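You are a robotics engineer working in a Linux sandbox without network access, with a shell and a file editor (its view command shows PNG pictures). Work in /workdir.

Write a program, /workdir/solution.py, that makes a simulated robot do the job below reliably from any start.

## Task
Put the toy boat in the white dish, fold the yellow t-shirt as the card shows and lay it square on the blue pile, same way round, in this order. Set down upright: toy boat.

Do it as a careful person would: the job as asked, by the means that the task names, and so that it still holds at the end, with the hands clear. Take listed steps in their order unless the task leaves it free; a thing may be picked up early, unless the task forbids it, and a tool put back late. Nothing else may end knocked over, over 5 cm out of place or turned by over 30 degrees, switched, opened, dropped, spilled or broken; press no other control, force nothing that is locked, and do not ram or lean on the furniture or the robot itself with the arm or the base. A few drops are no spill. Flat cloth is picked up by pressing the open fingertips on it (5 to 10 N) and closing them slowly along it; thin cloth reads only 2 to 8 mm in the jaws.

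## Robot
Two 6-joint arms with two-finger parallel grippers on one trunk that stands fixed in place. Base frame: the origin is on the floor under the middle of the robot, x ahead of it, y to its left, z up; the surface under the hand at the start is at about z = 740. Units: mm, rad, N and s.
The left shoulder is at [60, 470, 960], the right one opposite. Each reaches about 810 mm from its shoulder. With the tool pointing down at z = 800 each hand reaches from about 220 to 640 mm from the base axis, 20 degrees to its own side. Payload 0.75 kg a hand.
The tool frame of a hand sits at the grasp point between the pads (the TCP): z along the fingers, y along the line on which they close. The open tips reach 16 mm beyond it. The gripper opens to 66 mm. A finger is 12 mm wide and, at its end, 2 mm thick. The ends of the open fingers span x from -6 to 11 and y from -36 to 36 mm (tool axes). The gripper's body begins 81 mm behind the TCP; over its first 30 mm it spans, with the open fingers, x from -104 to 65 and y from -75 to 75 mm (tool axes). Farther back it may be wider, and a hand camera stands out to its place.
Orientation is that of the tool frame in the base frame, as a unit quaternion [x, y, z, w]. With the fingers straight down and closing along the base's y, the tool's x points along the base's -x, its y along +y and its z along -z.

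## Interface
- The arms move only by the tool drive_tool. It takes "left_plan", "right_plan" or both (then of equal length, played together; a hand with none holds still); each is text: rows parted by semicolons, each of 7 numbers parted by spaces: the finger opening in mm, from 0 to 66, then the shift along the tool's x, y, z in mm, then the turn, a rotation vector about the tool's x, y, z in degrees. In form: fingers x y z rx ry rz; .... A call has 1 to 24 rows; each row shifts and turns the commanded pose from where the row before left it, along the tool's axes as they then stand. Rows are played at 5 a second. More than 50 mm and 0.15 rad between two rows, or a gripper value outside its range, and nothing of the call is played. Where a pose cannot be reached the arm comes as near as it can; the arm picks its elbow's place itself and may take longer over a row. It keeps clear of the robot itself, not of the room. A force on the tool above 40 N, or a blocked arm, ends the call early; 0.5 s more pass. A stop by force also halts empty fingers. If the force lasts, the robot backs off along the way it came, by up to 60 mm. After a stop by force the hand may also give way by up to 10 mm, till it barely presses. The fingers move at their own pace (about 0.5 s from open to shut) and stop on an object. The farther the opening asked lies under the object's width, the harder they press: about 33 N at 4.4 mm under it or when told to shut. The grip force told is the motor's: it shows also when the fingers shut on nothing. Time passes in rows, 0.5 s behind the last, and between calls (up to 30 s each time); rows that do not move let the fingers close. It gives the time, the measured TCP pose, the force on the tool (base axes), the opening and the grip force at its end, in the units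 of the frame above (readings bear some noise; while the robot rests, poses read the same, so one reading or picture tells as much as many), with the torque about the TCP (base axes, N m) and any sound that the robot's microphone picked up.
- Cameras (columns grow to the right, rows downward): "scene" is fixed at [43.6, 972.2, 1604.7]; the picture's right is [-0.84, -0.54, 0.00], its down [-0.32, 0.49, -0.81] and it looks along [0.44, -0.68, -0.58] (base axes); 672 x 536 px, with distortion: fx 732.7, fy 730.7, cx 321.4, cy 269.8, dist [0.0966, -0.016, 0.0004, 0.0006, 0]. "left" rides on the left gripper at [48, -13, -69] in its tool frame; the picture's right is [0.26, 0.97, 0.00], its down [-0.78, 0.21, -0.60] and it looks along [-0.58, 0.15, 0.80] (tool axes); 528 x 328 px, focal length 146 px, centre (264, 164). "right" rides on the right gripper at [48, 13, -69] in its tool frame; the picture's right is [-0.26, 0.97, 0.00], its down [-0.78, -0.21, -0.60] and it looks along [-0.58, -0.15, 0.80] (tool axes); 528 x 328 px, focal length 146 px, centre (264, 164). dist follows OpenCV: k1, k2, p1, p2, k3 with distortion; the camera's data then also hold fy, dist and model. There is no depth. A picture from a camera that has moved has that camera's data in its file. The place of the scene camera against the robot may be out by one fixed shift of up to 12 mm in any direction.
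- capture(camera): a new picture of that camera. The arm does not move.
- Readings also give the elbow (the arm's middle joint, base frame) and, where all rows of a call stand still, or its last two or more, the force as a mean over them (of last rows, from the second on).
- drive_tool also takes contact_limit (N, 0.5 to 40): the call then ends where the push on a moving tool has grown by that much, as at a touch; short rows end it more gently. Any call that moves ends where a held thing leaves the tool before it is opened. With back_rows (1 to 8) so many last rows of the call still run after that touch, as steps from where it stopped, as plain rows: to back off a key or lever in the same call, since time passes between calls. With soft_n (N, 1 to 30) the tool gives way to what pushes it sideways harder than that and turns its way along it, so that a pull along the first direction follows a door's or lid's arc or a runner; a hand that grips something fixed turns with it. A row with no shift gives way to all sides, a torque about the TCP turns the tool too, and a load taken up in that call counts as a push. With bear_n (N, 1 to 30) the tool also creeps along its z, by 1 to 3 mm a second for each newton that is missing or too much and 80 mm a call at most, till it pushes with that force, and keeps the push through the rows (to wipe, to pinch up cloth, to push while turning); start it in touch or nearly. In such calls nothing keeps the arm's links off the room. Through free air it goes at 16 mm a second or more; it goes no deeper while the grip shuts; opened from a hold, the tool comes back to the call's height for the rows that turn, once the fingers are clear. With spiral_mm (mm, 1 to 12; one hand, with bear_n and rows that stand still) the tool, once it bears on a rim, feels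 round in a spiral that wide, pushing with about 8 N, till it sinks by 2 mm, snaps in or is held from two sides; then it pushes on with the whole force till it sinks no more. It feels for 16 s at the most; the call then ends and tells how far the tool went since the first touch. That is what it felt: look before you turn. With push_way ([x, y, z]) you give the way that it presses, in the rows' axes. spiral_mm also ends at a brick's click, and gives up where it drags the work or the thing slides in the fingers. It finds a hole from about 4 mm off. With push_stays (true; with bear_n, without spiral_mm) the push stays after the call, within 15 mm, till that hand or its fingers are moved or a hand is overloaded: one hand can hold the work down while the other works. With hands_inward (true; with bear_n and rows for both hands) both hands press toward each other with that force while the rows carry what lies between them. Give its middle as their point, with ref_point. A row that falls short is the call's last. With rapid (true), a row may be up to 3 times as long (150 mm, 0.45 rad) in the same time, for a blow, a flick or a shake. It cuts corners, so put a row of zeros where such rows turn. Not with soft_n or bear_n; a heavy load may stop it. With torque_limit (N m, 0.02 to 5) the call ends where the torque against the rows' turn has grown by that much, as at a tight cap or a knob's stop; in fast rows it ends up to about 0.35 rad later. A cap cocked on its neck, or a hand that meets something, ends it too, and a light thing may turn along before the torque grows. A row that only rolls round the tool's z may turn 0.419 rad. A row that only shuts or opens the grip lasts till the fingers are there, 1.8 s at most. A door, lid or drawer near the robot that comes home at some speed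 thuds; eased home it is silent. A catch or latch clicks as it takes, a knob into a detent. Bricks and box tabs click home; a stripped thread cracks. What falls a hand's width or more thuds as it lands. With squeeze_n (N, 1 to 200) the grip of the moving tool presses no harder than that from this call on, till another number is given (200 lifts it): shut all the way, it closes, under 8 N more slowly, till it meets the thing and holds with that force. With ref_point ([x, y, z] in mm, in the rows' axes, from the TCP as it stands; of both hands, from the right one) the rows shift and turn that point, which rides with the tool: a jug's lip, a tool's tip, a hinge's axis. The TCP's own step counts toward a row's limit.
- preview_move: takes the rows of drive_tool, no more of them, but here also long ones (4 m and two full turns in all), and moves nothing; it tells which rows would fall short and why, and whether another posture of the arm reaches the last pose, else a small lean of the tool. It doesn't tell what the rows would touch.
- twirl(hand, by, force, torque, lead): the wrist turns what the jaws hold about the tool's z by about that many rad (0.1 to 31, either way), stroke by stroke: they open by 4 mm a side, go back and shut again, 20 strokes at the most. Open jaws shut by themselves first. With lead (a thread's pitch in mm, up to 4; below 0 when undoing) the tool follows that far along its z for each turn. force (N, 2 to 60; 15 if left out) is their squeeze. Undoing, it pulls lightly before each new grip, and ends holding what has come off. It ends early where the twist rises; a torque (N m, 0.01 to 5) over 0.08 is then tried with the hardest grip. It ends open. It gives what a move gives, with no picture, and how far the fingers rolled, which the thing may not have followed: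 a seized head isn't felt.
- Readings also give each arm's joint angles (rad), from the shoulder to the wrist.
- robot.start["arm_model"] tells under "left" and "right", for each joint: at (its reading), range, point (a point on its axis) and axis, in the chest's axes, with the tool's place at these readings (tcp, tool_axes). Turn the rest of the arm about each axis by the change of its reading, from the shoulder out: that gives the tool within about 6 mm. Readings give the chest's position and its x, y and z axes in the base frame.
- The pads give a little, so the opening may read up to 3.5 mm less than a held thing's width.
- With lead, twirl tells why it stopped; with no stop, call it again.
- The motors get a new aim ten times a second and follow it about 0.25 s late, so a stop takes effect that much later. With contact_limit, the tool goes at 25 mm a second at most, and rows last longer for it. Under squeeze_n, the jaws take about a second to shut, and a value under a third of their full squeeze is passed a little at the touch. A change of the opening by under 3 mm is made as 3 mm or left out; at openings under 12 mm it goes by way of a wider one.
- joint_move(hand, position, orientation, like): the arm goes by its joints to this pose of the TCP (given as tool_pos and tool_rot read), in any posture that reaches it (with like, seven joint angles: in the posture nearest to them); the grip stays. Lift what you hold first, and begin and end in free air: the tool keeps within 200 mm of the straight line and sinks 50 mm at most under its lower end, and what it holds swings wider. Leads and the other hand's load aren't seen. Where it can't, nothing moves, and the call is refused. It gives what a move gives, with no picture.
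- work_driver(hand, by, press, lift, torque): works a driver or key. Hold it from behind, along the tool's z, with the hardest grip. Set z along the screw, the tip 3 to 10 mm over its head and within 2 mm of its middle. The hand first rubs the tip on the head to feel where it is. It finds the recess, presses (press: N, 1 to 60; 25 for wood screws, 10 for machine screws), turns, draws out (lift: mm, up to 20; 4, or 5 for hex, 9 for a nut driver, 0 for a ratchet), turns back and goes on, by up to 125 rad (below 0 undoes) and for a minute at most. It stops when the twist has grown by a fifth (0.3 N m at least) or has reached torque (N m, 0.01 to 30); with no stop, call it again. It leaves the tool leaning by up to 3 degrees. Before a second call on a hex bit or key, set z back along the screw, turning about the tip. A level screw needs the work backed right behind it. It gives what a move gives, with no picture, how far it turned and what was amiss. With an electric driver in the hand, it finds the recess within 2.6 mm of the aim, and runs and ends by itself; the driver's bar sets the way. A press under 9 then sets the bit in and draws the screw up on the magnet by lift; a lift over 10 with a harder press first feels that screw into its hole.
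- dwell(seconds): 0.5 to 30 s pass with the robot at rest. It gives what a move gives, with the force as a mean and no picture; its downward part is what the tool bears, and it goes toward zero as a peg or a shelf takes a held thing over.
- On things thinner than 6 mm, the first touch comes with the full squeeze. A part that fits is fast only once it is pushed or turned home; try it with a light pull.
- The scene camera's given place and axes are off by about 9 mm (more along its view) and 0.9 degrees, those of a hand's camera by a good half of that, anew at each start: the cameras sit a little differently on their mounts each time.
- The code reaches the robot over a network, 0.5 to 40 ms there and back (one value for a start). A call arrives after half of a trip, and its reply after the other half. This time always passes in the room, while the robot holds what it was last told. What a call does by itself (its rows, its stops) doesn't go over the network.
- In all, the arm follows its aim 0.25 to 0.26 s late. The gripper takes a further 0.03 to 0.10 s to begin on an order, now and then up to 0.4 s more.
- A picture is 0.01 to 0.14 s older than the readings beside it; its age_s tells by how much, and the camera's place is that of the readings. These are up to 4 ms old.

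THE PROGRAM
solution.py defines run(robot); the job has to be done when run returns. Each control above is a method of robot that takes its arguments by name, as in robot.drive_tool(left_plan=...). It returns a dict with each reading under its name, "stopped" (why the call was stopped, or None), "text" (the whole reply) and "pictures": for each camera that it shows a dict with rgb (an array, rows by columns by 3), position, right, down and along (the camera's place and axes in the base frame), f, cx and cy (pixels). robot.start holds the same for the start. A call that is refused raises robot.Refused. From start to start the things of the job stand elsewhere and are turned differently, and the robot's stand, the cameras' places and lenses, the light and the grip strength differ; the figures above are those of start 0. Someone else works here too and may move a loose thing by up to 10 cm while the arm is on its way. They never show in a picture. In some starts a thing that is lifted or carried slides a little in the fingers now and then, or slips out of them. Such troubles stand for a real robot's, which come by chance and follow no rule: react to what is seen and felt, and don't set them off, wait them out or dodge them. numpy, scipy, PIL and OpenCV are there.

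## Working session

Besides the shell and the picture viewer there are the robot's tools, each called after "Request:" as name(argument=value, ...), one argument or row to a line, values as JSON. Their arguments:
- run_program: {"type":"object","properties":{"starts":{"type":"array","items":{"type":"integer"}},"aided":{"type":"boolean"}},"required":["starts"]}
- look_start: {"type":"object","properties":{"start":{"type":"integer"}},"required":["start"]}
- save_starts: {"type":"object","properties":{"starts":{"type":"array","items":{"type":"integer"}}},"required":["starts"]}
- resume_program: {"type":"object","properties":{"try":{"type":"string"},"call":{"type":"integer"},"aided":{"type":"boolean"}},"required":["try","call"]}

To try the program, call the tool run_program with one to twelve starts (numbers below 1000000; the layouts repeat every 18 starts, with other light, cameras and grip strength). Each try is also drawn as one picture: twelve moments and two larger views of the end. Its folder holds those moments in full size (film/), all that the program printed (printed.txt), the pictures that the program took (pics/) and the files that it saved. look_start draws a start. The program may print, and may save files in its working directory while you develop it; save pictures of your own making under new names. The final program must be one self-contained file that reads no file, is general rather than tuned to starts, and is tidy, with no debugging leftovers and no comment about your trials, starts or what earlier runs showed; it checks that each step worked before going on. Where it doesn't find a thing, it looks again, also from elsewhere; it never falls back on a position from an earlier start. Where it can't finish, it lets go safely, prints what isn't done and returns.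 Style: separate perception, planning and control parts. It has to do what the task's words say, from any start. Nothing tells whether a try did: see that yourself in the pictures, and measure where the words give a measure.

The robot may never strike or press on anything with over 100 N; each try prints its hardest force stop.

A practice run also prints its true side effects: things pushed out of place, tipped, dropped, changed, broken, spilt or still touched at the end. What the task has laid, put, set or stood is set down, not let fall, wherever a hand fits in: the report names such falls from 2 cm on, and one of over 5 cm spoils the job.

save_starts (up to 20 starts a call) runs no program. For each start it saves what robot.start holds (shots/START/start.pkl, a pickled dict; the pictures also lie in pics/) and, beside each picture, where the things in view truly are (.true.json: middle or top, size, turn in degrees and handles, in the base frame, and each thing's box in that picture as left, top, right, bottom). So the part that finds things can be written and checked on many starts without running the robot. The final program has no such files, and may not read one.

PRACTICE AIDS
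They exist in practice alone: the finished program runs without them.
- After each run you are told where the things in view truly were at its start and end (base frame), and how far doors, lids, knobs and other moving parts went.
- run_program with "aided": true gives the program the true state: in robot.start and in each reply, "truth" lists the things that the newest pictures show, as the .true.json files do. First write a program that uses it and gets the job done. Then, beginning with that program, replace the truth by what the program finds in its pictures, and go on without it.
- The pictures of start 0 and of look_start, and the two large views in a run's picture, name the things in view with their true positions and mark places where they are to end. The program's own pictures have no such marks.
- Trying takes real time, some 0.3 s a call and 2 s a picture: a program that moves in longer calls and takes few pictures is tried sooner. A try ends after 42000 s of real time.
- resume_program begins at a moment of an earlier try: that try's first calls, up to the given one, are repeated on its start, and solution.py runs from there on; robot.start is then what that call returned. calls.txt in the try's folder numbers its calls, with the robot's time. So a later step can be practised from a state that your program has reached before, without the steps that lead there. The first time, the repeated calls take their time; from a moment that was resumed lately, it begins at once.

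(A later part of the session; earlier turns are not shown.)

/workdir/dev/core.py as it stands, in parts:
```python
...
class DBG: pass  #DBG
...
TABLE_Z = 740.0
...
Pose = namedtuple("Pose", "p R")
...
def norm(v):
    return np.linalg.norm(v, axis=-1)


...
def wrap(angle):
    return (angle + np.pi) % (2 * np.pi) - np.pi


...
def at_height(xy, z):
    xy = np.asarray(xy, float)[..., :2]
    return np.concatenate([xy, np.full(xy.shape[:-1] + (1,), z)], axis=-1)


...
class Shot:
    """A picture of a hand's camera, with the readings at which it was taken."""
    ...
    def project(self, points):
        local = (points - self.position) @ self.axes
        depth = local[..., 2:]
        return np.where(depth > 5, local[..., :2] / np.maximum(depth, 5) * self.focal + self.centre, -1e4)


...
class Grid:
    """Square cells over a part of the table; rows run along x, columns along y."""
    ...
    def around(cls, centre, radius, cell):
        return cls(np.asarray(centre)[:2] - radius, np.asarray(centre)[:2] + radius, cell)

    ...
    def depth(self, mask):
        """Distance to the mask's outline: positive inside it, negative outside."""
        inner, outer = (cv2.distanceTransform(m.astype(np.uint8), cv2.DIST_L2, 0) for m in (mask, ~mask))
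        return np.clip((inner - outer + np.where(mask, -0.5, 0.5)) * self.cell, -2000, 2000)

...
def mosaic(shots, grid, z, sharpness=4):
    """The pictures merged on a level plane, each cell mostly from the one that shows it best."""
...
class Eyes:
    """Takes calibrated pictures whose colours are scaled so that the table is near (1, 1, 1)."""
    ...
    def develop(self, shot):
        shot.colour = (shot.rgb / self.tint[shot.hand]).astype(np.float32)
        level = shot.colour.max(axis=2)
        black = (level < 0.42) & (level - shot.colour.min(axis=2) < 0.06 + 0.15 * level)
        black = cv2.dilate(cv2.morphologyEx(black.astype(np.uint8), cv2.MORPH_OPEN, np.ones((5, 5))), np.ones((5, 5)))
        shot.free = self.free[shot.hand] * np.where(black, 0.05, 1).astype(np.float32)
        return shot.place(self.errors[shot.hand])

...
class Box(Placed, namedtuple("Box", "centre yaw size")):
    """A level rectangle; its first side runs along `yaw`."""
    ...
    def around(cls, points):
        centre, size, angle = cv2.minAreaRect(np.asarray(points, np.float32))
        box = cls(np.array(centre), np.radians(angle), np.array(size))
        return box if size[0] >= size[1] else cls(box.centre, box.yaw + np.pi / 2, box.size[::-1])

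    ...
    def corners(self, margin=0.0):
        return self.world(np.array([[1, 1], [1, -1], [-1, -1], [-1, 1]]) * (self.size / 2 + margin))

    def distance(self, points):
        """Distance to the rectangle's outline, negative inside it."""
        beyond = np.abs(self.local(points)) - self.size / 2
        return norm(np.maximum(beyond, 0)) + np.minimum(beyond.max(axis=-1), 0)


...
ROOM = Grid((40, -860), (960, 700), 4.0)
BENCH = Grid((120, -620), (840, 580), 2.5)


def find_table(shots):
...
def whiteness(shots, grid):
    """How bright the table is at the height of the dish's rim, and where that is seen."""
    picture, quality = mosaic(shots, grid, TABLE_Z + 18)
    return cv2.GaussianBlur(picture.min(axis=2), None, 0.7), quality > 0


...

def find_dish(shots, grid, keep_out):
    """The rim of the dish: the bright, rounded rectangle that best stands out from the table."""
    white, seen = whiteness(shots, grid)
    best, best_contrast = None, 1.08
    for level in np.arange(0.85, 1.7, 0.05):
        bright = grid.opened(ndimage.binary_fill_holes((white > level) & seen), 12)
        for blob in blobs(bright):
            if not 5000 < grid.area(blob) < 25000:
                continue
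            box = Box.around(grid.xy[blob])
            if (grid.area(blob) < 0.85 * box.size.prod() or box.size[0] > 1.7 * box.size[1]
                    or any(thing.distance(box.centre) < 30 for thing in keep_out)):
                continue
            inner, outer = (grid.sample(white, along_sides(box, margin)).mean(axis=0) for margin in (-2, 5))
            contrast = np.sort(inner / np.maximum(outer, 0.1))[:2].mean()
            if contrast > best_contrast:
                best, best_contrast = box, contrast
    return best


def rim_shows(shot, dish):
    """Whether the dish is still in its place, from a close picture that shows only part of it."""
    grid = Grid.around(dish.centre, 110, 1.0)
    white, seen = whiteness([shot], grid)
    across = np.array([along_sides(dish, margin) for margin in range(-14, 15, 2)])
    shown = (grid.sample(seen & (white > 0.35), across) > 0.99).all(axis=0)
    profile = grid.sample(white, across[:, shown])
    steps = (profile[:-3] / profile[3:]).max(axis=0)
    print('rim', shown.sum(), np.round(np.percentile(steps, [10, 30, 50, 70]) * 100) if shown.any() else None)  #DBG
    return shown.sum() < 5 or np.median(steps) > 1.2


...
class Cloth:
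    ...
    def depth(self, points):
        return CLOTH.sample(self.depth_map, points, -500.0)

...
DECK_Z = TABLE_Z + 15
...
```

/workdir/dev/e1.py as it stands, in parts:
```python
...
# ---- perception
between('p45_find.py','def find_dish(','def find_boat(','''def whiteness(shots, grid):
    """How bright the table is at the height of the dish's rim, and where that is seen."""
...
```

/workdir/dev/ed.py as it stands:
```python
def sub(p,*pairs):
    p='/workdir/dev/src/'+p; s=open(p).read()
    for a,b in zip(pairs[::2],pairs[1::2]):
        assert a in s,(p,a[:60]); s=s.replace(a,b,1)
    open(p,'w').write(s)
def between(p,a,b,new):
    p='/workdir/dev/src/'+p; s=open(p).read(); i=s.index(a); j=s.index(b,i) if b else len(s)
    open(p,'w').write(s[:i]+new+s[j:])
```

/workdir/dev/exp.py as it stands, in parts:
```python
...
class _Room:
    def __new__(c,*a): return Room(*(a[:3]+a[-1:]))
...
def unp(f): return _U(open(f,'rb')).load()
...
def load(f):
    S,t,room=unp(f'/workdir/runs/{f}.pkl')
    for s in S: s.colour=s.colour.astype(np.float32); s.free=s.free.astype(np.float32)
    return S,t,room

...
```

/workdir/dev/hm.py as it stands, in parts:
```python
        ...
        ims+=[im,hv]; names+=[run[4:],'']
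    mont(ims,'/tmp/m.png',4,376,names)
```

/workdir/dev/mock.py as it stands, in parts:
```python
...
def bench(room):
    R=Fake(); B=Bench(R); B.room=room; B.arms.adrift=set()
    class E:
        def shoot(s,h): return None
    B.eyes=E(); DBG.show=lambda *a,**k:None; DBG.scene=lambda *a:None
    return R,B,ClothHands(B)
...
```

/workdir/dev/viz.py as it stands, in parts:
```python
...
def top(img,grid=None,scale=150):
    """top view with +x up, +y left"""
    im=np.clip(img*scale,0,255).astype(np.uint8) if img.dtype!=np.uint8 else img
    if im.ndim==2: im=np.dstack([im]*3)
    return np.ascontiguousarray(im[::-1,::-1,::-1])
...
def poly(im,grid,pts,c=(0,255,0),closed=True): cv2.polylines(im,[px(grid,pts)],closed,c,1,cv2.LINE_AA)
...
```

```bash
cd /workdir; ls runs | tail -30 | tr '\n' ' '; ls runs/029_start14 runs/029_start14/pics | head -80 | tr '\n' ' '; head -c 1500 runs/029_start14/calls.log; cat dev/harness.py; ls dev
```

```text
025_start7 026_start7 027_start11 027_start16 027_start3 027_start8 028_start0 028_start1 028_start10 028_start11 028_start2 028_start3 028_start4 028_start5 028_start6 028_start7 028_start8 028_start9 029_start12 029_start13 029_start14 029_start15 029_start16 029_start17 029_start18 029_start19 029_start20 029_start21 029_start22 029_start23 runs/029_start14: bench.pkl calls.log calls.txt film film.png m_st.png out.txt pics printed.txt s_st.pkl solution.py texts.log  runs/029_start14/pics: 000_left.json 000_left.png 000_right.json 000_right.png 000_scene.json 000_scene.png 004_left.json 004_left.png 005_right.json 005_right.png 007_left.json 007_left.png 009_right.json 009_right.png 011_left.json 011_left.png 012_right.json 012_right.png 015_left.json 015_left.png 016_right.json 016_right.png 018_left.json 018_left.png 019_right.json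 019_right.png 021_left.json 021_left.png 022_right.json 022_right.png 025_left.json 025_left.png 026_right.json 026_right.png 028_left.json 028_left.png 029_right.json 029_right.png 031_left.json 031_left.png 032_right.json 032_right.png 035_left.json 035_left.png 036_right.json 036_right.png 039_left.json 039_left.png 041_right.json 041_right.png 057_left.json 057_left.png 059_left.json 059_left.png 061_left.json 061_left.png 064_right.json 064_right.png 066_left.json 066_left.png 068_left.json 068_left.png 071_left.json 071_left.png 073_left.json {"n": 1, "name": "joint_move", "real": 2.0, "kw": {"hand": "left", "position": [330.0, 170.00000000000009, 1090.0], "orientation": [-1.6181220548529865e-17, 0.9975640502598242, -8.013667080375803e-17, 0.06975647374412536]}, "r": {"stopped": null, "time_s": 1.2, "left_tool_pos": [330.4, 166.5, 1078.5], "left_tool_rot": [-0.002, 0.998, 0.01, 0.058], "left_wrist_force": [6.4, -9.6, 4.0], "left_wrist_torque": [0.02, 0.16, 0.1], "left_opening": 65.9, "left_grasp_force": 0.0, "left_joint angles": [0.892, 0.124, 0.0, 1.36, -0.101, 1.604, 0.89], "left_elbow": [120.0, 394.8, 1250.2], "right_tool_pos": [355.8, -219.5, 1034.3], "right_tool_rot": [-0.003, 1.0, -0.006, -0.008], "right_wrist_force": [2.1, 1.3, 1.2], "right_wrist_torque": [-0.07, 0.09, 0.01], "right_opening": 65.9, "right_grasp_force": 0.1, "right_joint angles": [0.702, 0.11, 0.0, 1.52, 0.002, 1.532, 0.696], "right_elbow": [130.0, -411.1, 1252.1], "chest position": [-0.0, -0.0, 960.0], "chest axes": [[1.0, 0.0, 0.0], [0.0, 1.0, 0.0], [0.0, 0.0, 1.0]]}, "shirt": null}
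{"n": 2, "name": "joint_move", "real": 3.5, "kw": {"hand": "right", "position": [330.0, -170.00000000000009, 1090.0], "orientation": [1.6181220548529865e-17, 0.9975640502598242, 8.013667080375803e-17, 0.06975647374412536]}, "r": {"stopped": null, "time_s": 2.2, "left_tool_pos": [330.1, 166.9, 1078.1], "left_tool_rot": [-0.002, 0.998, 0.01, 0.058], "left_wrist_force": [5.4, -9.0, 2.5], "left_wrist_torque": [-0.02, 0.07, 0.1], "left_opening": 65.9, "left_grasp_foimport re,os,sys,time,pickle,json
os.environ['OMP_NUM_THREADS']=os.environ['OPENBLAS_NUM_THREADS']='1'
import numpy as np, cv2
cv2.setNumThreads(1)
np.set_printoptions(precision=1,suppress=True,linewidth=220)
class Spy:
    def __init__(s,robot):
        s._r=robot; s.start=robot.start; s.Refused=robot.Refused; s.n=0; s.t0=time.time(); s.t=robot.start.get('time_s',0)
        s.truth={}; s._truth(robot.start); s.f=open('calls.log','w',buffering=1); s.limit=1e9; s.tx=open('texts.log','w',buffering=1)
        sys.stdout=open('out.txt','w',buffering=1)
        s.no=int(os.getcwd().split('start')[-1].split('_')[0])
    def _truth(s,r):
        seen=set()
        for t in r.get('truth',[]):
            k=t['name']+('_top' if 'top' in t else '')
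            if k=='folded blue t-shirt' and t['centre'][2]<760: continue
            s.truth[k]=t
    def __getattr__(s,name):
        f=getattr(s._r,name)
        def g(**kw):
            if time.time()-s.t0>s.limit: raise SystemExit
            r=f(**kw); s.n+=1; s._truth(r); s.t=r.get('time_s',s.t); s.last=r
            s.f.write(json.dumps(dict(n=s.n,name=name,real=round(time.time()-s.t0,1),kw=kw,r={k:v for k,v in r.items() if k not in('pictures','text','truth')},shirt=s.truth.get('yellow t-shirt') if name=='capture' else None))+'\n')
            if name!='capture': s.tx.write(f'{s.n} {name} '+' '.join(k for k in kw if 'plan' not in k)+' | '+' / '.join(l for l in r.get('text','').split('\n') if not re.match(r'(left|right|chest|time_s|truth)[_ :]',l))[:600]+'\n')
            if r.get('stopped'): s.say('STOPPED',r['stopped'])
            return r
        return g
    def say(s,*a): print(f'[{s.n} t={s.t} r={time.time()-s.t0:.0f}]',*a)
__pycache__
bot.py
build.py
cl.py
core.py
e1.py
e2.py
e3.py
e_.py
ed.py
exp.py
final.py
fitm.py
fold1.py
fr.py
fric.py
fric2.py
fz.py
harness.py
hm.py
kin.py
lay1.py
mm.py
mock.py
mont.py
o.sh
pst.py
pst2.py
pst3.py
rnd.py
rooms.pkl
rooms.py
sfm.py
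src
src_026
src_028
sv.py
t1.py
t10.py
t11.py
t12.py
t13.py
t14.py
t15.py
t16.py
t17.py
t18.py
t19.py
t2.py
t20.py
t21.py
t22.py
t3.py
t4.py
t5.py
t6.py
t7.py
t8.py
t9.py
tcal.py
tmos.py
viz.py
```

```bash
cd /workdir; cat runs/029_start14/pics/057_left.json; echo; cat runs/029_start14/printed.txt | head; grep -h "^dish" runs/029_start1[2-6]/out.txt; cat runs/029_start14/out.txt | cut -c1-250 | head -30; cat dev/viz.py; nproc
```

```text
{"position": [505.1, 146.2, 1009.1], "right": [0.2735, 0.9546, -0.1179], "down": [0.5803, -0.066, 0.8118], "along": [0.7672, -0.2903, -0.572], "f": 146.4, "cx": 264.0, "cy": 164.0, "age_s": 0.072}
dish Box(centre=array([577.3, 168.2]), yaw=np.float64(1.5951817360861535), size=array([120.9,  96.6])) [579.0, 171.0, 751.0]
dish Box(centre=array([577.3, 168.2]), yaw=np.float64(1.594601352141436), size=array([120.4,  95.7])) [579.0, 171.0, 751.0]
dish Box(centre=array([576.9, 168.3]), yaw=np.float64(1.5957911214390235), size=array([121.2,  96.8])) [579.0, 171.0, 751.0]
dish Box(centre=array([578.3, 167.9]), yaw=np.float64(1.5935196863781595), size=array([121.6,  97.1])) [579.0, 171.0, 751.0]
dish Box(centre=array([631.3, 190.6]), yaw=np.float64(1.5451608712998484), size=array([122.9,  99.4])) [626.0, 190.0, 751.0]
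dish Box(centre=array([631.2, 190.7]), yaw=np.float64(1.5405026030791362), size=array([122.,  99.])) [626.0, 190.0, 751.0]
dish Box(centre=array([630.9, 190.3]), yaw=np.float64(1.5395565151018855), size=array([123.6,  99.5])) [626.0, 190.0, 751.0]
dish Box(centre=array([631.4, 191.2]), yaw=np.float64(1.5495231291653981), size=array([122.8, 100.2])) [626.0, 190.0, 751.0]
dish Box(centre=array([610.3,  83.4]), yaw=np.float64(1.1341692018636425), size=array([121.4,  99.2])) [614.0, 88.0, 751.0]
dish Box(centre=array([609.7,  83.6]), yaw=np.float64(1.122072991034448), size=array([121.9,  99.8])) [614.0, 88.0, 751.0]
dish Box(centre=array([613.7, 206.2]), yaw=np.float64(1.7234456578429849), size=array([121.8,  96.9])) [612.0, 208.0, 751.0]
dish Box(centre=array([613.1, 206.9]), yaw=np.float64(1.7273982050195829), size=array([121.4,  96.6])) [611.0, 208.0, 751.0]
dish Box(centre=array([613.3, 206.5]), yaw=np.float64(1.728565069051201), size=array([122.2,  97.1])) [611.0, 208.0, 751.0]
dish Box(centre=array([559.7, 173.3]), yaw=np.float64(1.8370483701338471), size=array([121.9,  96.3])) [562.0, 176.0, 751.0]
dish Box(centre=array([559.6, 173.4]), yaw=np.float64(1.8370483701338471), size=array([121.8,  96.3])) [562.0, 176.0, 751.0]
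dish Box(centre=array([559.1, 173.8]), yaw=np.float64(1.8370483701338471), size=array([122.1,  96.6])) [562.0, 176.0, 751.0]
dish Box(centre=array([559.4, 173.7]), yaw=np.float64(1.833791074449328), size=array([122. ,  96.5])) [562.0, 176.0, 751.0]
[32 t=22.9 r=71] surveyed Box(centre=array([379.4, 160.1]), yaw=np.float64(-0.028563734271644492), size=array([221.9, 176. ])) {'name': 'folded blue t-shirt', 'centre': [392.0, 160.0, 771.0], 'size': [189.0, 229.0, 21.0], 'yaw': -91.0, 'tilt': 0, 'fo
dish Box(centre=array([610.3,  83.4]), yaw=np.float64(1.1341692018636425), size=array([121.4,  99.2])) [614.0, 88.0, 751.0]
boat Box(centre=array([ 493.1, -269.4]), yaw=np.float64(-1.183441324931115), size=array([59.7, 28.4])) [501.0, -267.0, 757.0]
grip 27.2 [-0.5 -0.4  1.1]
down 27.2 [-1.2  0.8  0.7] [-10.2 -11.5   6.9]
dish Box(centre=array([609.7,  83.6]), yaw=np.float64(1.122072991034448), size=array([121.9,  99.8])) [614.0, 88.0, 751.0]
boat Box(centre=array([457.8, -20.9]), yaw=np.float64(-0.7709821155830632), size=array([58.5, 28.8])) [465.0, -17.0, 757.0]
grip 27.2 [ 2.3 -3.6  6.6]
rim 19 [130. 153. 157. 162.]
down 27.2 [ 3.4 -1.   5.8] [-15.2   9.8   8.4]
Not done: the toy boat is not in the dish and the t-shirt is not folded neatly on the pile (the dish can't be found).
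Traceback (most recent call last):
  File "/workdir/dev/core.py", line 2162, in run
    boat_job.run()
    ~~~~~~~~~~~~^^
  File "/workdir/dev/core.py", line 1596, in run
    self.locate_dish()
    ~~~~~~~~~~~~~~~~^^
  File "/workdir/dev/core.py", line 1540, in locate_dish
    dish = self.locate("dish", lambda shots, grid: find_dish(shots, grid, [room.card, room.pile]), room.dish.centre, 290)
  File "/workdir/dev/core.py", line 1536, in locate
    raise Trouble(f"the {name} can't be found")
core.Trouble: the dish can't be found
[118 t=119.5 r=439] st [[317.0, -84.0, 742.0], [335.0, -175.0, 742.0], [362.0, -205.0, 741.0], [344.0, -23.0, 741.0]] [474.0, -142.0, 742.0] 813.0
[118 t=119.5 r=439] pile {'name': 'folded blue t-shirt', 'centre': [392.0, 160.0, 771.0], 'size': [189.0, 229.0, 21.0], 'yaw': -91.0, 'tilt': 0, 'foot_top_z': [761.0, 782.0]}
[119 t=121.2 r=442] end {'name': 'toy boat', 'centre': [615.0, 89.0, 762.0], 'size': [60.0, 28.0, 35.0], 'yaw': -35.0, 'tilt': 0, 'foot_top_z': [745.0, 780.0]}
from core import *
def top(img,grid=None,scale=150):
    """top view with +x up, +y left"""
    im=np.clip(img*scale,0,255).astype(np.uint8) if img.dtype!=np.uint8 else img
    if im.ndim==2: im=np.dstack([im]*3)
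    return np.ascontiguousarray(im[::-1,::-1,::-1])
def px(grid,p):
    i=(np.asarray(p,float)[...,:2]-grid.low)/grid.cell
    return np.round(np.stack([grid.shape[1]-1-i[...,1],grid.shape[0]-1-i[...,0]],-1)).astype(np.int32)
def poly(im,grid,pts,c=(0,255,0),closed=True): cv2.polylines(im,[px(grid,pts)],closed,c,1,cv2.LINE_AA)
def dot(im,grid,p,c=(0,0,255),r=2,t=None):
    q=tuple(int(v) for v in px(grid,p)); cv2.circle(im,q,r,c,-1)
    if t: cv2.putText(im,t,(q[0]+3,q[1]-3),0,.4,c,1)
def box(t): return np.array(t['centre'][:2])+turned(np.array([[1,1],[1,-1],[-1,-1],[-1,1]])*np.array(t['size'][:2])/2,np.radians(t['yaw']))
def axes(im,grid,step=100):
    hi=grid.xy[-1,-1]
    for x in np.arange(np.ceil(grid.low[0]/step)*step,hi[0],step):
        for y in np.arange(np.ceil(grid.low[1]/step)*step,hi[1],step): dot(im,grid,(x,y),(255,255,255) if y else (0,0,0),1)
2
```

```bash
cd /workdir/dev; cat > shots.py <<'E'
from exp import *
import glob
from PIL import Image
def all_shots(run):
    """(call number, time, Shot) of every hand picture of a run"""
    d=f'/workdir/runs/{run}'
    E,free,tint,room=unp(d+'/bench.pkl')
    ey=Eyes.__new__(Eyes); ey.errors,ey.free,ey.tint=E,free,tint
    caps=[c for c in map(json.loads,open(d+'/calls.log')) if c['name']=='capture' and c['kw']['camera']!='scene']
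    files=[f for f in sorted(glob.glob(d+'/pics/*.png'),key=lambda f:int(f.split('/')[-1].split('_')[0])) if 'scene' not in f and '/000_' not in f]
    assert len(caps)==len(files),(len(caps),len(files))
    def mk(k):
        c,f=caps[k],files[k]; h=c['kw']['camera']; assert h in f
        p=json.load(open(f[:-3]+'json')); p['rgb']=np.array(Image.open(f).convert('RGB')); p['position']=np.array(p['position'])
        r=c['r']; tool=Pose(np.array(r[h+'_tool_pos']),Rotation.from_quat(r[h+'_tool_rot']).as_matrix())
        return ey.develop(Shot(h,p,tool,r[h+'_opening']))
    return caps,mk,room
E
cat > t23.py <<'E'
from shots import *
ims=[]; data=[]
for run in sorted(r.split('/')[-1] for r in glob.glob('/workdir/runs/02[89]_start*')):
    caps,mk,room=all_shots(run)
    S=[mk(k) for k in range(20)]
    close=[]
    for k in range(20,min(len(caps),70)):
        s=mk(k); c=s.position+0
        # close dish views: camera 270..310 from the dish
        d=norm(s.position-at_height(room.dish.centre,DECK_Z))
        if 270<d<310 and abs(s.project(at_height(room.dish.centre,DECK_Z))[0]-264)<70 and s.opening>60: close.append(s)
    data.append((run,S,close,room)); print(run,len(close),room.dish)
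for _,S,C,_ in data:
    for s in S+C: s.colour=s.colour.astype(np.float16); s.free=s.free.astype(np.float16); s.rgb=None
pickle.dump(data,open('/tmp/dish.pkl','wb'))
E
python3 t23.py
```

```text
Traceback (most recent call last):
  File "/workdir/dev/t23.py", line 5, in <module>
    S=[mk(k) for k in range(20)]
       ~~^^^
  File "/workdir/dev/shots.py", line 15, in mk
    r=c['r']; tool=Pose(np.array(r[h+'_tool_pos']),Rotation.from_quat(r[h+'_tool_rot']).as_matrix())
                                 ~^^^^^^^^^^^^^^^
KeyError: 'left_tool_pos'
```

```bash
cd /workdir/dev; python3 - <<'E'
s=open('shots.py').read()
s=s.replace("""    caps=[c for c in map(json.loads,open(d+'/calls.log')) if c['name']=='capture' and c['kw']['camera']!='scene']
""","""    caps=[]; last=None
    for c in map(json.loads,open(d+'/calls.log')):
        if 'left_tool_pos' in c['r']: last=c['r']
        if c['name']=='capture' and c['kw']['camera']!='scene': c['r']=last; caps.append(c)
""")
open('shots.py','w').write(s)
E
python3 t23.py
```

```text
028_start0 5 Box(centre=array([560. , 221.2]), yaw=np.float64(1.5707963267948966), size=array([117.5,  95. ]))
028_start1 2 Box(centre=array([571.5, 229.7]), yaw=np.float64(1.180189291290484), size=array([119.5,  97.1]))
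028_start10 6 Box(centre=array([565. , 263.4]), yaw=np.float64(1.6704649641435438), size=array([121.1,  98.3]))
028_start11 4 Box(centre=array([568.2, 129.9]), yaw=np.float64(2.1293956970195618), size=array([124.3,  94.9]))
028_start2 5 Box(centre=array([631.8, 126.5]), yaw=np.float64(1.2490457207486465), size=array([121. ,  98.8]))
028_start3 4 Box(centre=array([524.7,  94.1]), yaw=np.float64(1.647568220289749), size=array([122.9,  95.5]))
028_start4 4 Box(centre=array([649.1, -90.1]), yaw=np.float64(1.2827409669667105), size=array([122.6,  97.7]))
028_start5 4 Box(centre=array([653.6, 172.2]), yaw=np.float64(0.9827937939229935), size=array([121.3,  99.2]))
028_start6 4 Box(centre=array([591.6, 150.1]), yaw=np.float64(1.8925468329726058), size=array([121. ,  94.9]))
028_start7 4 Box(centre=array([667.8, 267.8]), yaw=np.float64(1.6030432086929318), size=array([121.2,  98.2]))
028_start8 4 Box(centre=array([607.2, 293.6]), yaw=np.float64(1.5182132763357181), size=array([121.5,  98.8]))
028_start9 3 Box(centre=array([589.7, 210. ]), yaw=np.float64(1.0191412822706674), size=array([122.5, 100.4]))
029_start12 4 Box(centre=array([577.5, 167.5]), yaw=np.float64(1.5707963267948966), size=array([120., 100.]))
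029_start13 4 Box(centre=array([632.5, 190. ]), yaw=np.float64(1.5707963267948966), size=array([120.,  95.]))
029_start14 10 Box(centre=array([610.5,  83.5]), yaw=np.float64(1.1071487694436986), size=array([118.5,  96.2]))
029_start15 2 Box(centre=array([616.4, 206.6]), yaw=np.float64(1.7234456578429849), size=array([122. ,  97.5]))
029_start16 4 Box(centre=array([561. , 173.1]), yaw=np.float64(1.8370483701338471), size=array([123. ,  97.8]))
029_start17 4 Box(centre=array([594.1, 238.2]), yaw=np.float64(2.0607536853186645), size=array([122.1,  95.3]))
029_start18 4 Box(centre=array([561.2, 220. ]), yaw=np.float64(1.5707963267948966), size=array([120. ,  97.5]))
029_start19 0 Box(centre=array([571. , 230.1]), yaw=np.float64(1.1760051989018607), size=array([119.4,  96.7]))
029_start20 5 Box(centre=array([632.1, 127.6]), yaw=np.float64(1.2490458539067009), size=array([121.7, 100.4]))
029_start21 4 Box(centre=array([523.1,  95.6]), yaw=np.float64(1.647568220289749), size=array([120.8,  96.1]))
029_start22 2 Box(centre=array([638.4, -96.4]), yaw=np.float64(1.2679114207527131), size=array([96.8, 79.8]))
029_start23 4 Box(centre=array([654.1, 170.6]), yaw=np.float64(0.9827937939229935), size=array([122. ,  99.2]))
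```

```bash
cd /workdir/dev; cat > t24.py <<'E'
from exp import *
data=pickle.load(open('/tmp/dish.pkl','rb')); T=[]
for run,S,C,room in data:
    for s in S+C: s.colour=s.colour.astype(np.float32); s.free=s.free.astype(np.float32)
    g=Grid.around(room.dish.centre,100,1.25)
    row=[]
    for X in ([S],[C[:1]],[C[-1:]]):
        m=mosaic(X[0],g,TABLE_Z+20)[0] if X[0] else np.zeros(g.shape+(3,),np.float32)
        row.append(top(m,scale=130))
    im=np.hstack(row); cv2.putText(im,run,(2,12),0,.4,(0,0,255),1); T.append(im)
cv2.imwrite('/tmp/m.png',np.vstack([np.hstack(T[i:i+4]) for i in range(0,24,4)]))
E
python3 t24.py
```

```text
(no output)
```

View /tmp/m.png

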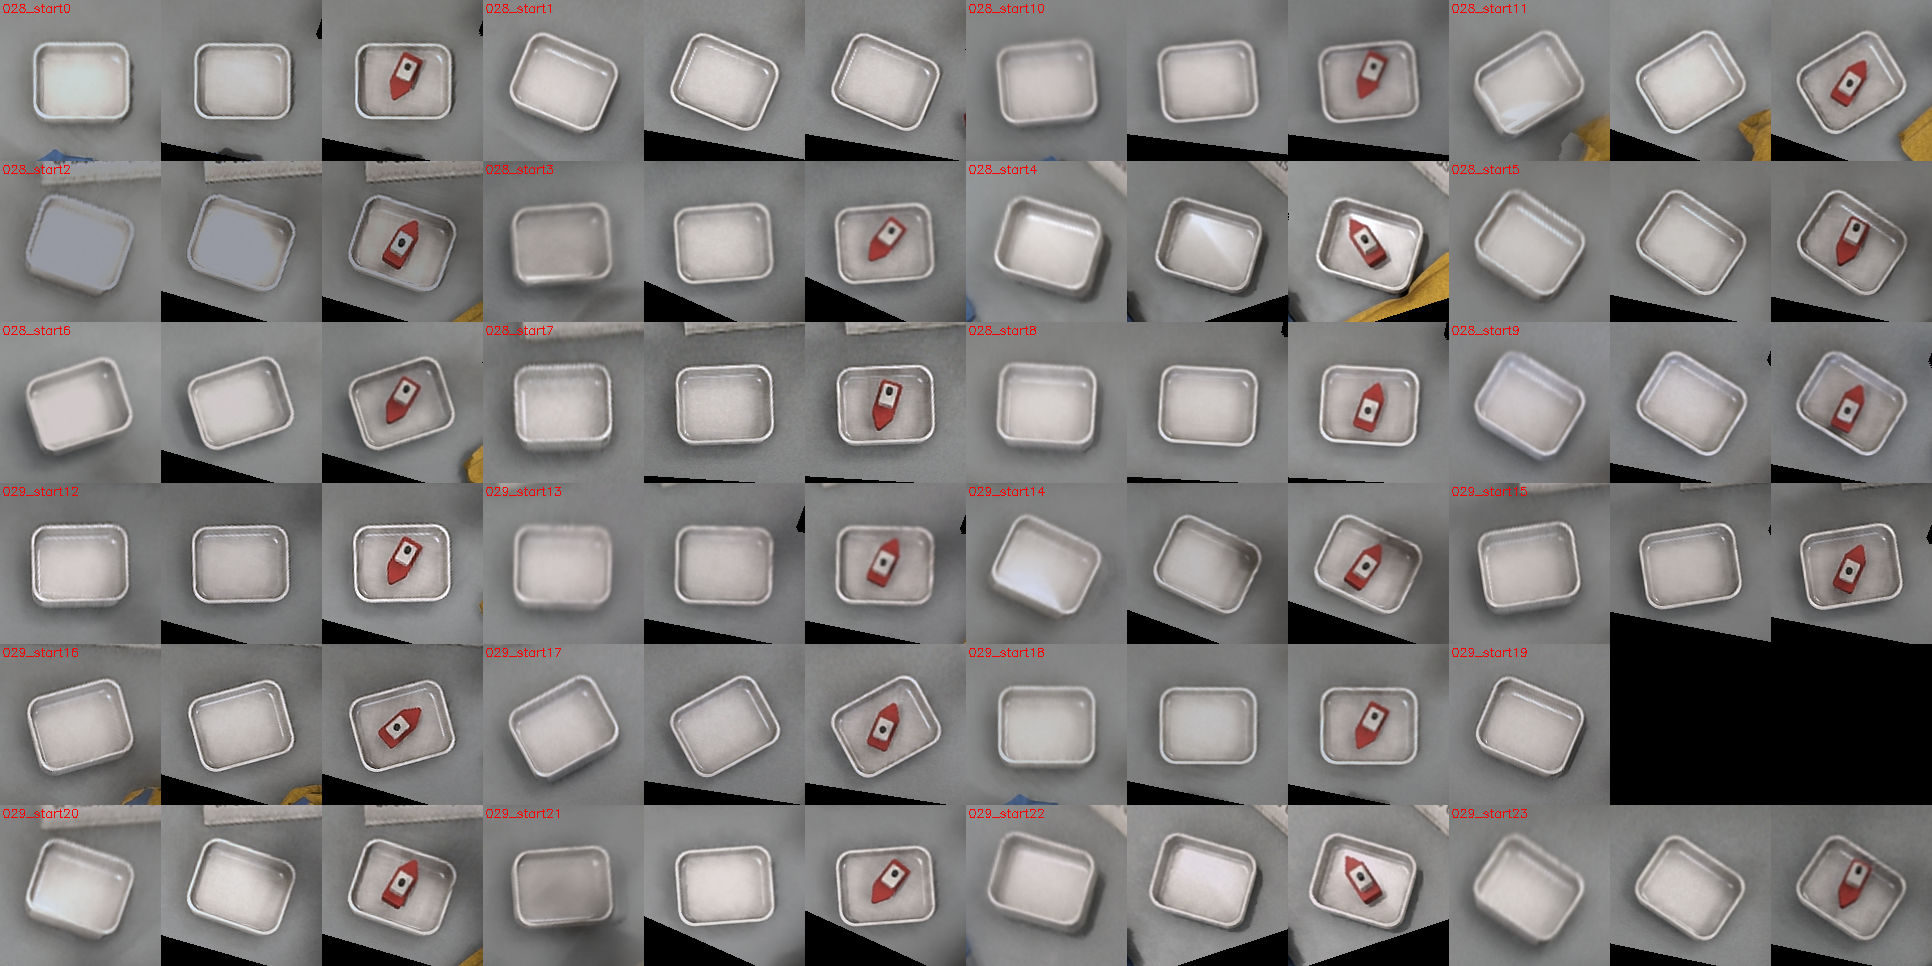

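```bash
cd /workdir/dev; cat ed.py; python3 - <<'E'
from ed import *
between('p45_find.py','def find_dish(','def rim_shows(','''def find_dish(shots, grid, keep_out):
    """The place where the dish's outline best follows a step from bright inside to darker outside."""
    white, seen = whiteness(shots, grid)
    slope = np.array(np.gradient(cv2.GaussianBlur(np.log(np.maximum(white, 0.3)), None, 1.5 / grid.cell), grid.cell))
    slope *= grid.depth(seen & (white > 0.35)) > 4
    slope /= np.hypot(*slope) + 0.012
    allowed = np.all([thing.distance(grid.xy) > 30 for thing in keep_out], axis=0)
    stencil, best, best_match = Grid.around((0, 0), 80, grid.cell), None, 0.4
    for yaw in np.radians(np.arange(0, 180, 4)):
        outside = Box(np.zeros(2), yaw, DISH_SIZE - 2 * DISH_CORNER).distance(stencil.xy) - DISH_CORNER
        band = np.exp(-(outside / 2) ** 2)
        inward = -np.array(np.gradient(outside, grid.cell)) * band / band.sum()
        match = sum(cv2.filter2D(slope[k], -1, inward[k], borderType=cv2.BORDER_CONSTANT) for k in (0, 1)) * allowed
        if match.max() > best_match:
            best, best_match = Box(grid.xy.reshape(-1, 2)[match.argmax()], yaw, DISH_SIZE), match.max()
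    DBG.match = best_match  #DBG
    return best


''')
sub('p45_find.py','BENCH = Grid((120, -620), (840, 580), 2.5)\n','BENCH = Grid((120, -620), (840, 580), 2.5)\nDISH_SIZE, DISH_CORNER = np.array([121.0, 96.0]), 18.0\n')
E
grep -n "def find_dish" -A3 src/p45_find.py; grep -n "def rim_shows" src/p45_find.py; python3 build.py
cat > t25.py <<'E'
from exp import *
data=pickle.load(open('/tmp/dish.pkl','rb'))
for run,S,C,room in data:
    for s in S+C: s.colour=s.colour.astype(np.float32); s.free=s.free.astype(np.float32)
    t=time.process_time(); d=find_dish(S,BENCH,[room.card,room.pile]); t=time.process_time()-t
    o='%s %.1fs  %.2f %s %3.0f |'%(run,t,DBG.match,d.centre-room.dish.centre,np.degrees(wrap(2*(d.yaw-room.dish.yaw))/2))
    import core
    src=core.find_dish
    find_dish(S,BENCH,[room.card,room.pile,d._replace(size=np.array([60,60.]))]); o+=' 2nd %.2f |'%DBG.match
    for s in C[:4]:
        e=find_dish([s],Grid.around(room.dish.centre,150,1.25),[room.card,room.pile]); o+=' %.2f %s'%(DBG.match,e and np.round(e.centre-d.centre))
    if C:
        e=find_dish(C[:1],BENCH,[room.card,room.pile]); o+=' | %.2f'%DBG.match
    print(o)
E
sed -i 's/None, 0.4$/None, DBG.__dict__.get("floor", 0.4)/' core.py; sed -i '1a DBG.floor=0.05' t25.py; python3 t25.py
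```

```text
def sub(p,*pairs):
    p='/workdir/dev/src/'+p; s=open(p).read()
    for a,b in zip(pairs[::2],pairs[1::2]):
        assert a in s,(p,a[:60]); s=s.replace(a,b,1)
    open(p,'w').write(s)
def between(p,a,b,new):
    p='/workdir/dev/src/'+p; s=open(p).read(); i=s.index(a); j=s.index(b,i) if b else len(s)
    open(p,'w').write(s[:i]+new+s[j:])
126:def find_dish(shots, grid, keep_out):
127-    """The place where the dish's outline best follows a step from bright inside to darker outside."""
128-    white, seen = whiteness(shots, grid)
129-    slope = np.array(np.gradient(cv2.GaussianBlur(np.log(np.maximum(white, 0.3)), None, 1.5 / grid.cell), grid.cell))
145:def rim_shows(shot, dish):
028_start0 0.7s  0.72 [ 2.5 -1.2]  -2 | 2nd 0.49 | 0.70 [-4.  0.] 0.70 [-4.  0.] 0.71 [-4.  1.] 0.66 [-4.  1.] | 0.72
028_start1 0.7s  0.77 [1.  0.3]   0 | 2nd 0.40 | 0.74 [-2. -0.] 0.74 [-2. -0.] | 0.74
028_start10 0.7s  0.73 [-0.  -0.9]   0 | 2nd 0.35 | 0.73 [-1.  1.] 0.71 [-1. -0.] 0.71 [-1. -0.] 0.71 [-1.  1.] | 0.71
028_start11 0.7s  0.77 [-0.7  0.1]  -2 | 2nd 0.42 | 0.73 [-1. -1.] 0.75 [ 1. -1.] 0.72 [-2. -0.] 0.71 [-1. -0.] | 0.73
028_start2 0.7s  0.68 [0.8 1. ]   0 | 2nd 0.47 | 0.63 [-1. -1.] 0.61 [-1. -1.] 0.57 [-2. -1.] 0.58 [-2. -1.] | 0.60
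028_start3 0.7s  0.74 [0.3 0.9]  -2 | 2nd 0.47 | 0.75 [-2.  0.] 0.74 [-2.  0.] 0.45 [-0.  3.] 0.72 [-2.  0.] | 0.76
028_start4 0.7s  0.73 [0.9 0.1]   3 | 2nd 0.52 | 0.64 [-2. -0.] 0.66 [-2. -0.] 0.60 [-2. -0.] 0.58 [-2. -0.] | 0.70
028_start5 0.8s  0.75 [1.4 0.3]  -0 | 2nd 0.40 | 0.71 [-1. -2.] 0.70 [-1. -2.] 0.66 [-3. -2.] 0.64 [-1. -0.] | 0.66
028_start6 0.7s  0.75 [ 0.9 -0.1]  -0 | 2nd 0.40 | 0.79 [-1.  0.] 0.78 [-1.  0.] 0.77 [-1.  0.] 0.73 [-1.  1.] | 0.77
028_start7 0.7s  0.79 [-0.3 -0.3]   0 | 2nd 0.45 | 0.75 [-1. -1.] 0.75 [-1.  0.] 0.76 [-1.  0.] 0.69 [-1. -1.] | 0.75
028_start8 0.7s  0.71 [ 0.3 -1.1]   1 | 2nd 0.48 | 0.67 [-4.  1.] 0.66 [-4. -0.] 0.62 [-4. -0.] 0.62 [-4. -0.] | 0.67
028_start9 0.7s  0.73 [0.3 0. ]   2 | 2nd 0.32 | 0.70 [-2. -3.] 0.65 [-0. -0.] 0.66 [-2. -0.] | 0.71
029_start12 0.7s  0.77 [2.5 0. ]   2 | 2nd 0.40 | 0.75 [-2.  1.] 0.75 [-2.  1.] 0.72 [-2.  1.] 0.71 [-1.  0.] | 0.76
029_start13 0.7s  0.71 [0.  2.5]  -2 | 2nd 0.36 | 0.72 [-1. -1.] 0.71 [-1. -1.] 0.65 [-1. -1.] 0.67 [-1. -1.] | 0.69
029_start14 0.7s  0.79 [ 2. -1.]   1 | 2nd 0.42 | 0.77 [-2.  1.] 0.77 [-2.  1.] 0.77 [-2.  1.] 0.75 [-2.  1.] | 0.73
029_start15 0.7s  0.74 [ 1.1 -1.6]   1 | 2nd 0.42 | 0.72 [-4.  2.] 0.68 [-4.  2.] | 0.70
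029_start16 0.7s  0.73 [ 1.5 -0.6]  -1 | 2nd 0.37 | 0.73 [-3.  1.] 0.72 [-3.  1.] 0.67 [-4.  2.] 0.67 [-3.  2.] | 0.71
029_start17 0.8s  0.75 [ 0.9 -0.7]   2 | 2nd 0.39 | 0.73 [-2. -1.] 0.73 [-2. -1.] 0.69 [-3. -1.] 0.66 [-3. -1.] | 0.76
029_start18 0.8s  0.72 [1.3 0. ]  -2 | 2nd 0.40 | 0.69 [-3. -1.] 0.69 [-3. -1.] 0.63 [-3. -1.] 0.62 [-3. -0.] | 0.68
029_start19 0.8s  0.77 [ 1.5 -0.1]   1 | 2nd 0.38 |
029_start20 0.8s  0.74 [ 0.4 -0.1]   0 | 2nd 0.50 | 0.52 [-0.  0.] 0.54 [-2.  0.] 0.45 [-2.  0.] 0.45 [-2.  0.] | 0.54
029_start21 0.8s  0.74 [ 1.9 -0.6]   2 | 2nd 0.48 | 0.73 [-2.  1.] 0.74 [-2.  1.] 0.55 [-1.  4.] 0.71 [-2.  1.] | 0.71
029_start22 0.8s  0.69 [11.6  8.9]   3 | 2nd 0.51 | 0.63 [-3. -1.] 0.57 [-3. -0.] | 0.65
029_start23 0.8s  0.75 [ 0.9 -0.6]  -0 | 2nd 0.39 | 0.78 [-2.  1.] 0.79 [-2.  1.] 0.75 [-2.  1.] 0.74 [-2.  1.] | 0.77
```

```bash
cd /workdir/dev; cat > t26.py <<'E'
from shots import *
DBG.floor=0.05
data=pickle.load(open('/tmp/dish.pkl','rb'))
for run,S,C,room in data:
    for s in S+C: s.colour=s.colour.astype(np.float32); s.free=s.free.astype(np.float32)
    big=room.dish._replace(size=np.array([200.,200]))
    e=find_dish(S,BENCH,[room.card,room.pile,big]); o='%s %.2f %s |'%(run,DBG.match,e.centre)
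    for s in S[::3]:
        e=find_dish([s],BENCH,[room.card,room.pile,big]); o+=' %.2f'%DBG.match
    print(o)
    if run=='029_start20':
        g=Grid.around(room.dish.centre,100,0.5); ims=[]
        for s in C[:3]:
            w,seen=whiteness([s],g); im=top(w,scale=130); e=find_dish([s],Grid.around(room.dish.centre,150,1.25),[room.card,room.pile]); poly(im,g,e.corners()); ims.append(im)
        cv2.imwrite('/tmp/m.png',np.hstack(ims))
E
python3 t26.py
```

```text
028_start0 0.49 [225. 380.] | 0.51 0.24 0.29 0.39 0.32 0.26 0.48
028_start1 0.36 [175. 290.] | 0.33 0.29 0.23 0.28 0.29 0.32 0.32
028_start10 0.35 [310.  477.5] | 0.29 0.25 0.23 0.32 0.34 0.26 0.32
028_start11 0.42 [312.5 452.5] | 0.32 0.26 0.28 0.34 0.29 0.27 0.33
028_start2 0.47 [327.5 427.5] | 0.31 0.26 0.35 0.41 0.32 0.27 0.34
028_start3 0.47 [232.5 112.5] | 0.35 0.27 0.28 0.41 0.35 0.32 0.47
028_start4 0.52 [245. 245.] | 0.60 0.40 0.38 0.36 0.29 0.36 0.59
028_start5 0.40 [330.  462.5] | 0.31 0.20 0.30 0.28 0.27 0.23 0.34
028_start6 0.40 [415.  342.5] | 0.35 0.22 0.27 0.31 0.36 0.26 0.38
028_start7 0.45 [370. 230.] | 0.31 0.33 0.30 0.51 0.32 0.30 0.32
028_start8 0.48 [232.5 470. ] | 0.46 0.25 0.22 0.49 0.37 0.31 0.48
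028_start9 0.32 [ 212.5 -370. ] | 0.28 0.26 0.23 0.30 0.35 0.29 0.31
029_start12 0.40 [327.5 382.5] | 0.34 0.22 0.31 0.42 0.33 0.32 0.35
029_start13 0.36 [247.5 145. ] | 0.33 0.24 0.31 0.32 0.34 0.30 0.31
029_start14 0.42 [437.5 292.5] | 0.36 0.29 0.26 0.32 0.36 0.36 0.36
029_start15 0.42 [225.   57.5] | 0.31 0.22 0.28 0.41 0.31 0.25 0.42
029_start16 0.37 [ 440.  -117.5] | 0.35 0.34 0.30 0.33 0.34 0.35 0.33
029_start17 0.34 [475. 185.] | 0.34 0.28 0.28 0.26 0.29 0.31 0.30
029_start18 0.40 [240. 390.] | 0.38 0.24 0.29 0.34 0.34 0.28 0.35
029_start19 0.35 [242.5  55. ] | 0.34 0.27 0.24 0.31 0.28 0.32 0.35
029_start20 0.50 [327.5 435. ] | 0.34 0.24 0.35 0.31 0.34 0.28 0.51
029_start21 0.48 [230. 115.] | 0.29 0.32 0.24 0.44 0.34 0.35 0.50
029_start22 0.51 [385. 305.] | 0.61 0.39 0.43 0.37 0.31 0.37 0.59
029_start23 0.39 [232.5  67.5] | 0.32 0.22 0.26 0.31 0.28 0.24 0.39
```

View /tmp/m.png

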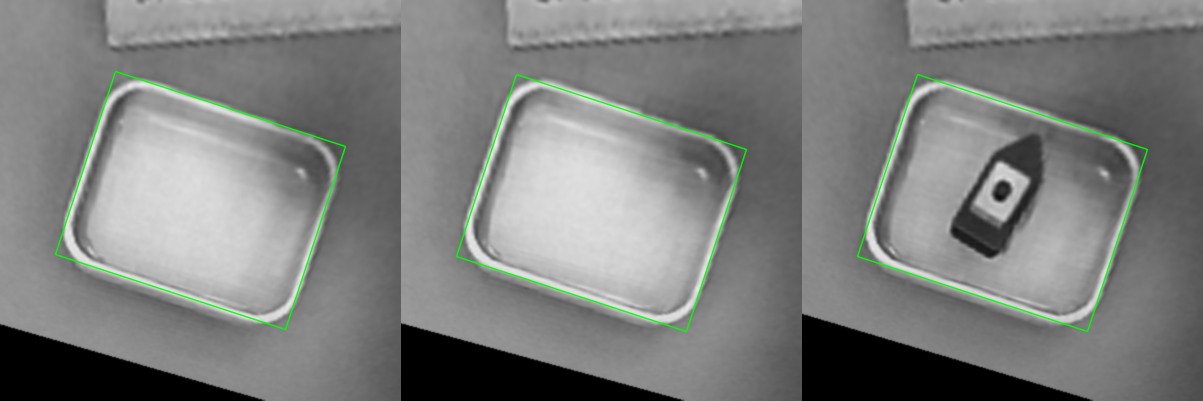

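```bash
cd /workdir/dev; cat > t26.py <<'E'
from shots import *
data=pickle.load(open('/tmp/dish.pkl','rb'))
for run,S,C,room in data:
    for s in S+C: s.colour=s.colour.astype(np.float32); s.free=s.free.astype(np.float32)
def fd(white,seen,grid,keep_out,size,hp,c,bw,yaws):
    level=np.log(np.maximum(white,0.3))
    if hp: level=level-cv2.GaussianBlur(level,None,hp/grid.cell)
    slope=np.array(np.gradient(cv2.GaussianBlur(level,None,1.5/grid.cell),grid.cell))
    slope*=grid.depth(seen&(white>0.35))>4
    slope/=np.hypot(*slope)+c
    allowed=np.all([t.distance(grid.xy)>30 for t in keep_out],axis=0)
    st=Grid.around((0,0),80,grid.cell); best=0
    for yaw in yaws:
        out=Box(np.zeros(2),yaw,size-36).distance(st.xy)-18
        band=np.exp(-(out/bw)**2); inw=-np.array(np.gradient(out,grid.cell))*band/band.sum()
        best=max(best,(sum(cv2.filter2D(slope[k],-1,inw[k],borderType=cv2.BORDER_CONSTANT) for k in (0,1))*allowed).max())
    return best
POS=[];NEG=[]
for run,S,C,room in data:
    g=Grid.around(room.dish.centre,100,2.5); g2=Grid.around(room.dish.centre,100,1.25); big=room.dish._replace(size=np.array([200.,200]))
    POS.append((*whiteness(S,g),g,[room.card,room.pile]))
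    for s in C[:2]+C[-1:]: POS.append((*whiteness([s],g2),g2,[room.card,room.pile]))
    if run[-2:] in('t0','t4','t8','22','20','t7'):
        for X in (S,S[:1],S[9:10],S[18:19]): NEG.append((*whiteness(X,BENCH),BENCH,[room.card,room.pile,big]))
Y=np.radians(np.arange(0,180,4))
for size,hp,c,bw in (((123,99),0,.012,2),((123,99),6,.012,2),((123,99),6,.02,2),((124,100),6,.012,2),((124,100),4,.012,2.5),((122,98),6,.012,2)):
    p=np.sort([fd(*a,np.array(size,float),hp,c,bw,Y) for a in POS]); n=np.sort([fd(*a,np.array(size,float),hp,c,bw,Y[::2]) for a in NEG])
    print(size,hp,c,bw,np.round(p[[0,1,2,3,5,10,45]]*100),np.round(n[::-1][:5]*100))
E
time python3 t26.py
```

```text
(123, 99) 0 0.012 2 [63. 64. 65. 68. 68. 70. 76.] [63. 61. 59. 57. 54.]
(123, 99) 6 0.012 2 [53. 55. 56. 56. 56. 59. 67.] [38. 36. 36. 35. 34.]
(123, 99) 6 0.02 2 [44. 48. 49. 51. 51. 54. 60.] [31. 31. 31. 30. 30.]
(124, 100) 6 0.012 2 [41. 43. 43. 44. 46. 47. 61.] [39. 35. 35. 35. 34.]
(124, 100) 4 0.012 2.5 [27. 28. 29. 29. 30. 31. 46.] [30. 30. 27. 27. 26.]
(122, 98) 6 0.012 2 [54. 57. 60. 60. 61. 64. 68.] [36. 35. 35. 35. 34.]
real	2m49.722s
user	2m47.868s
sys	0m1.612s
```

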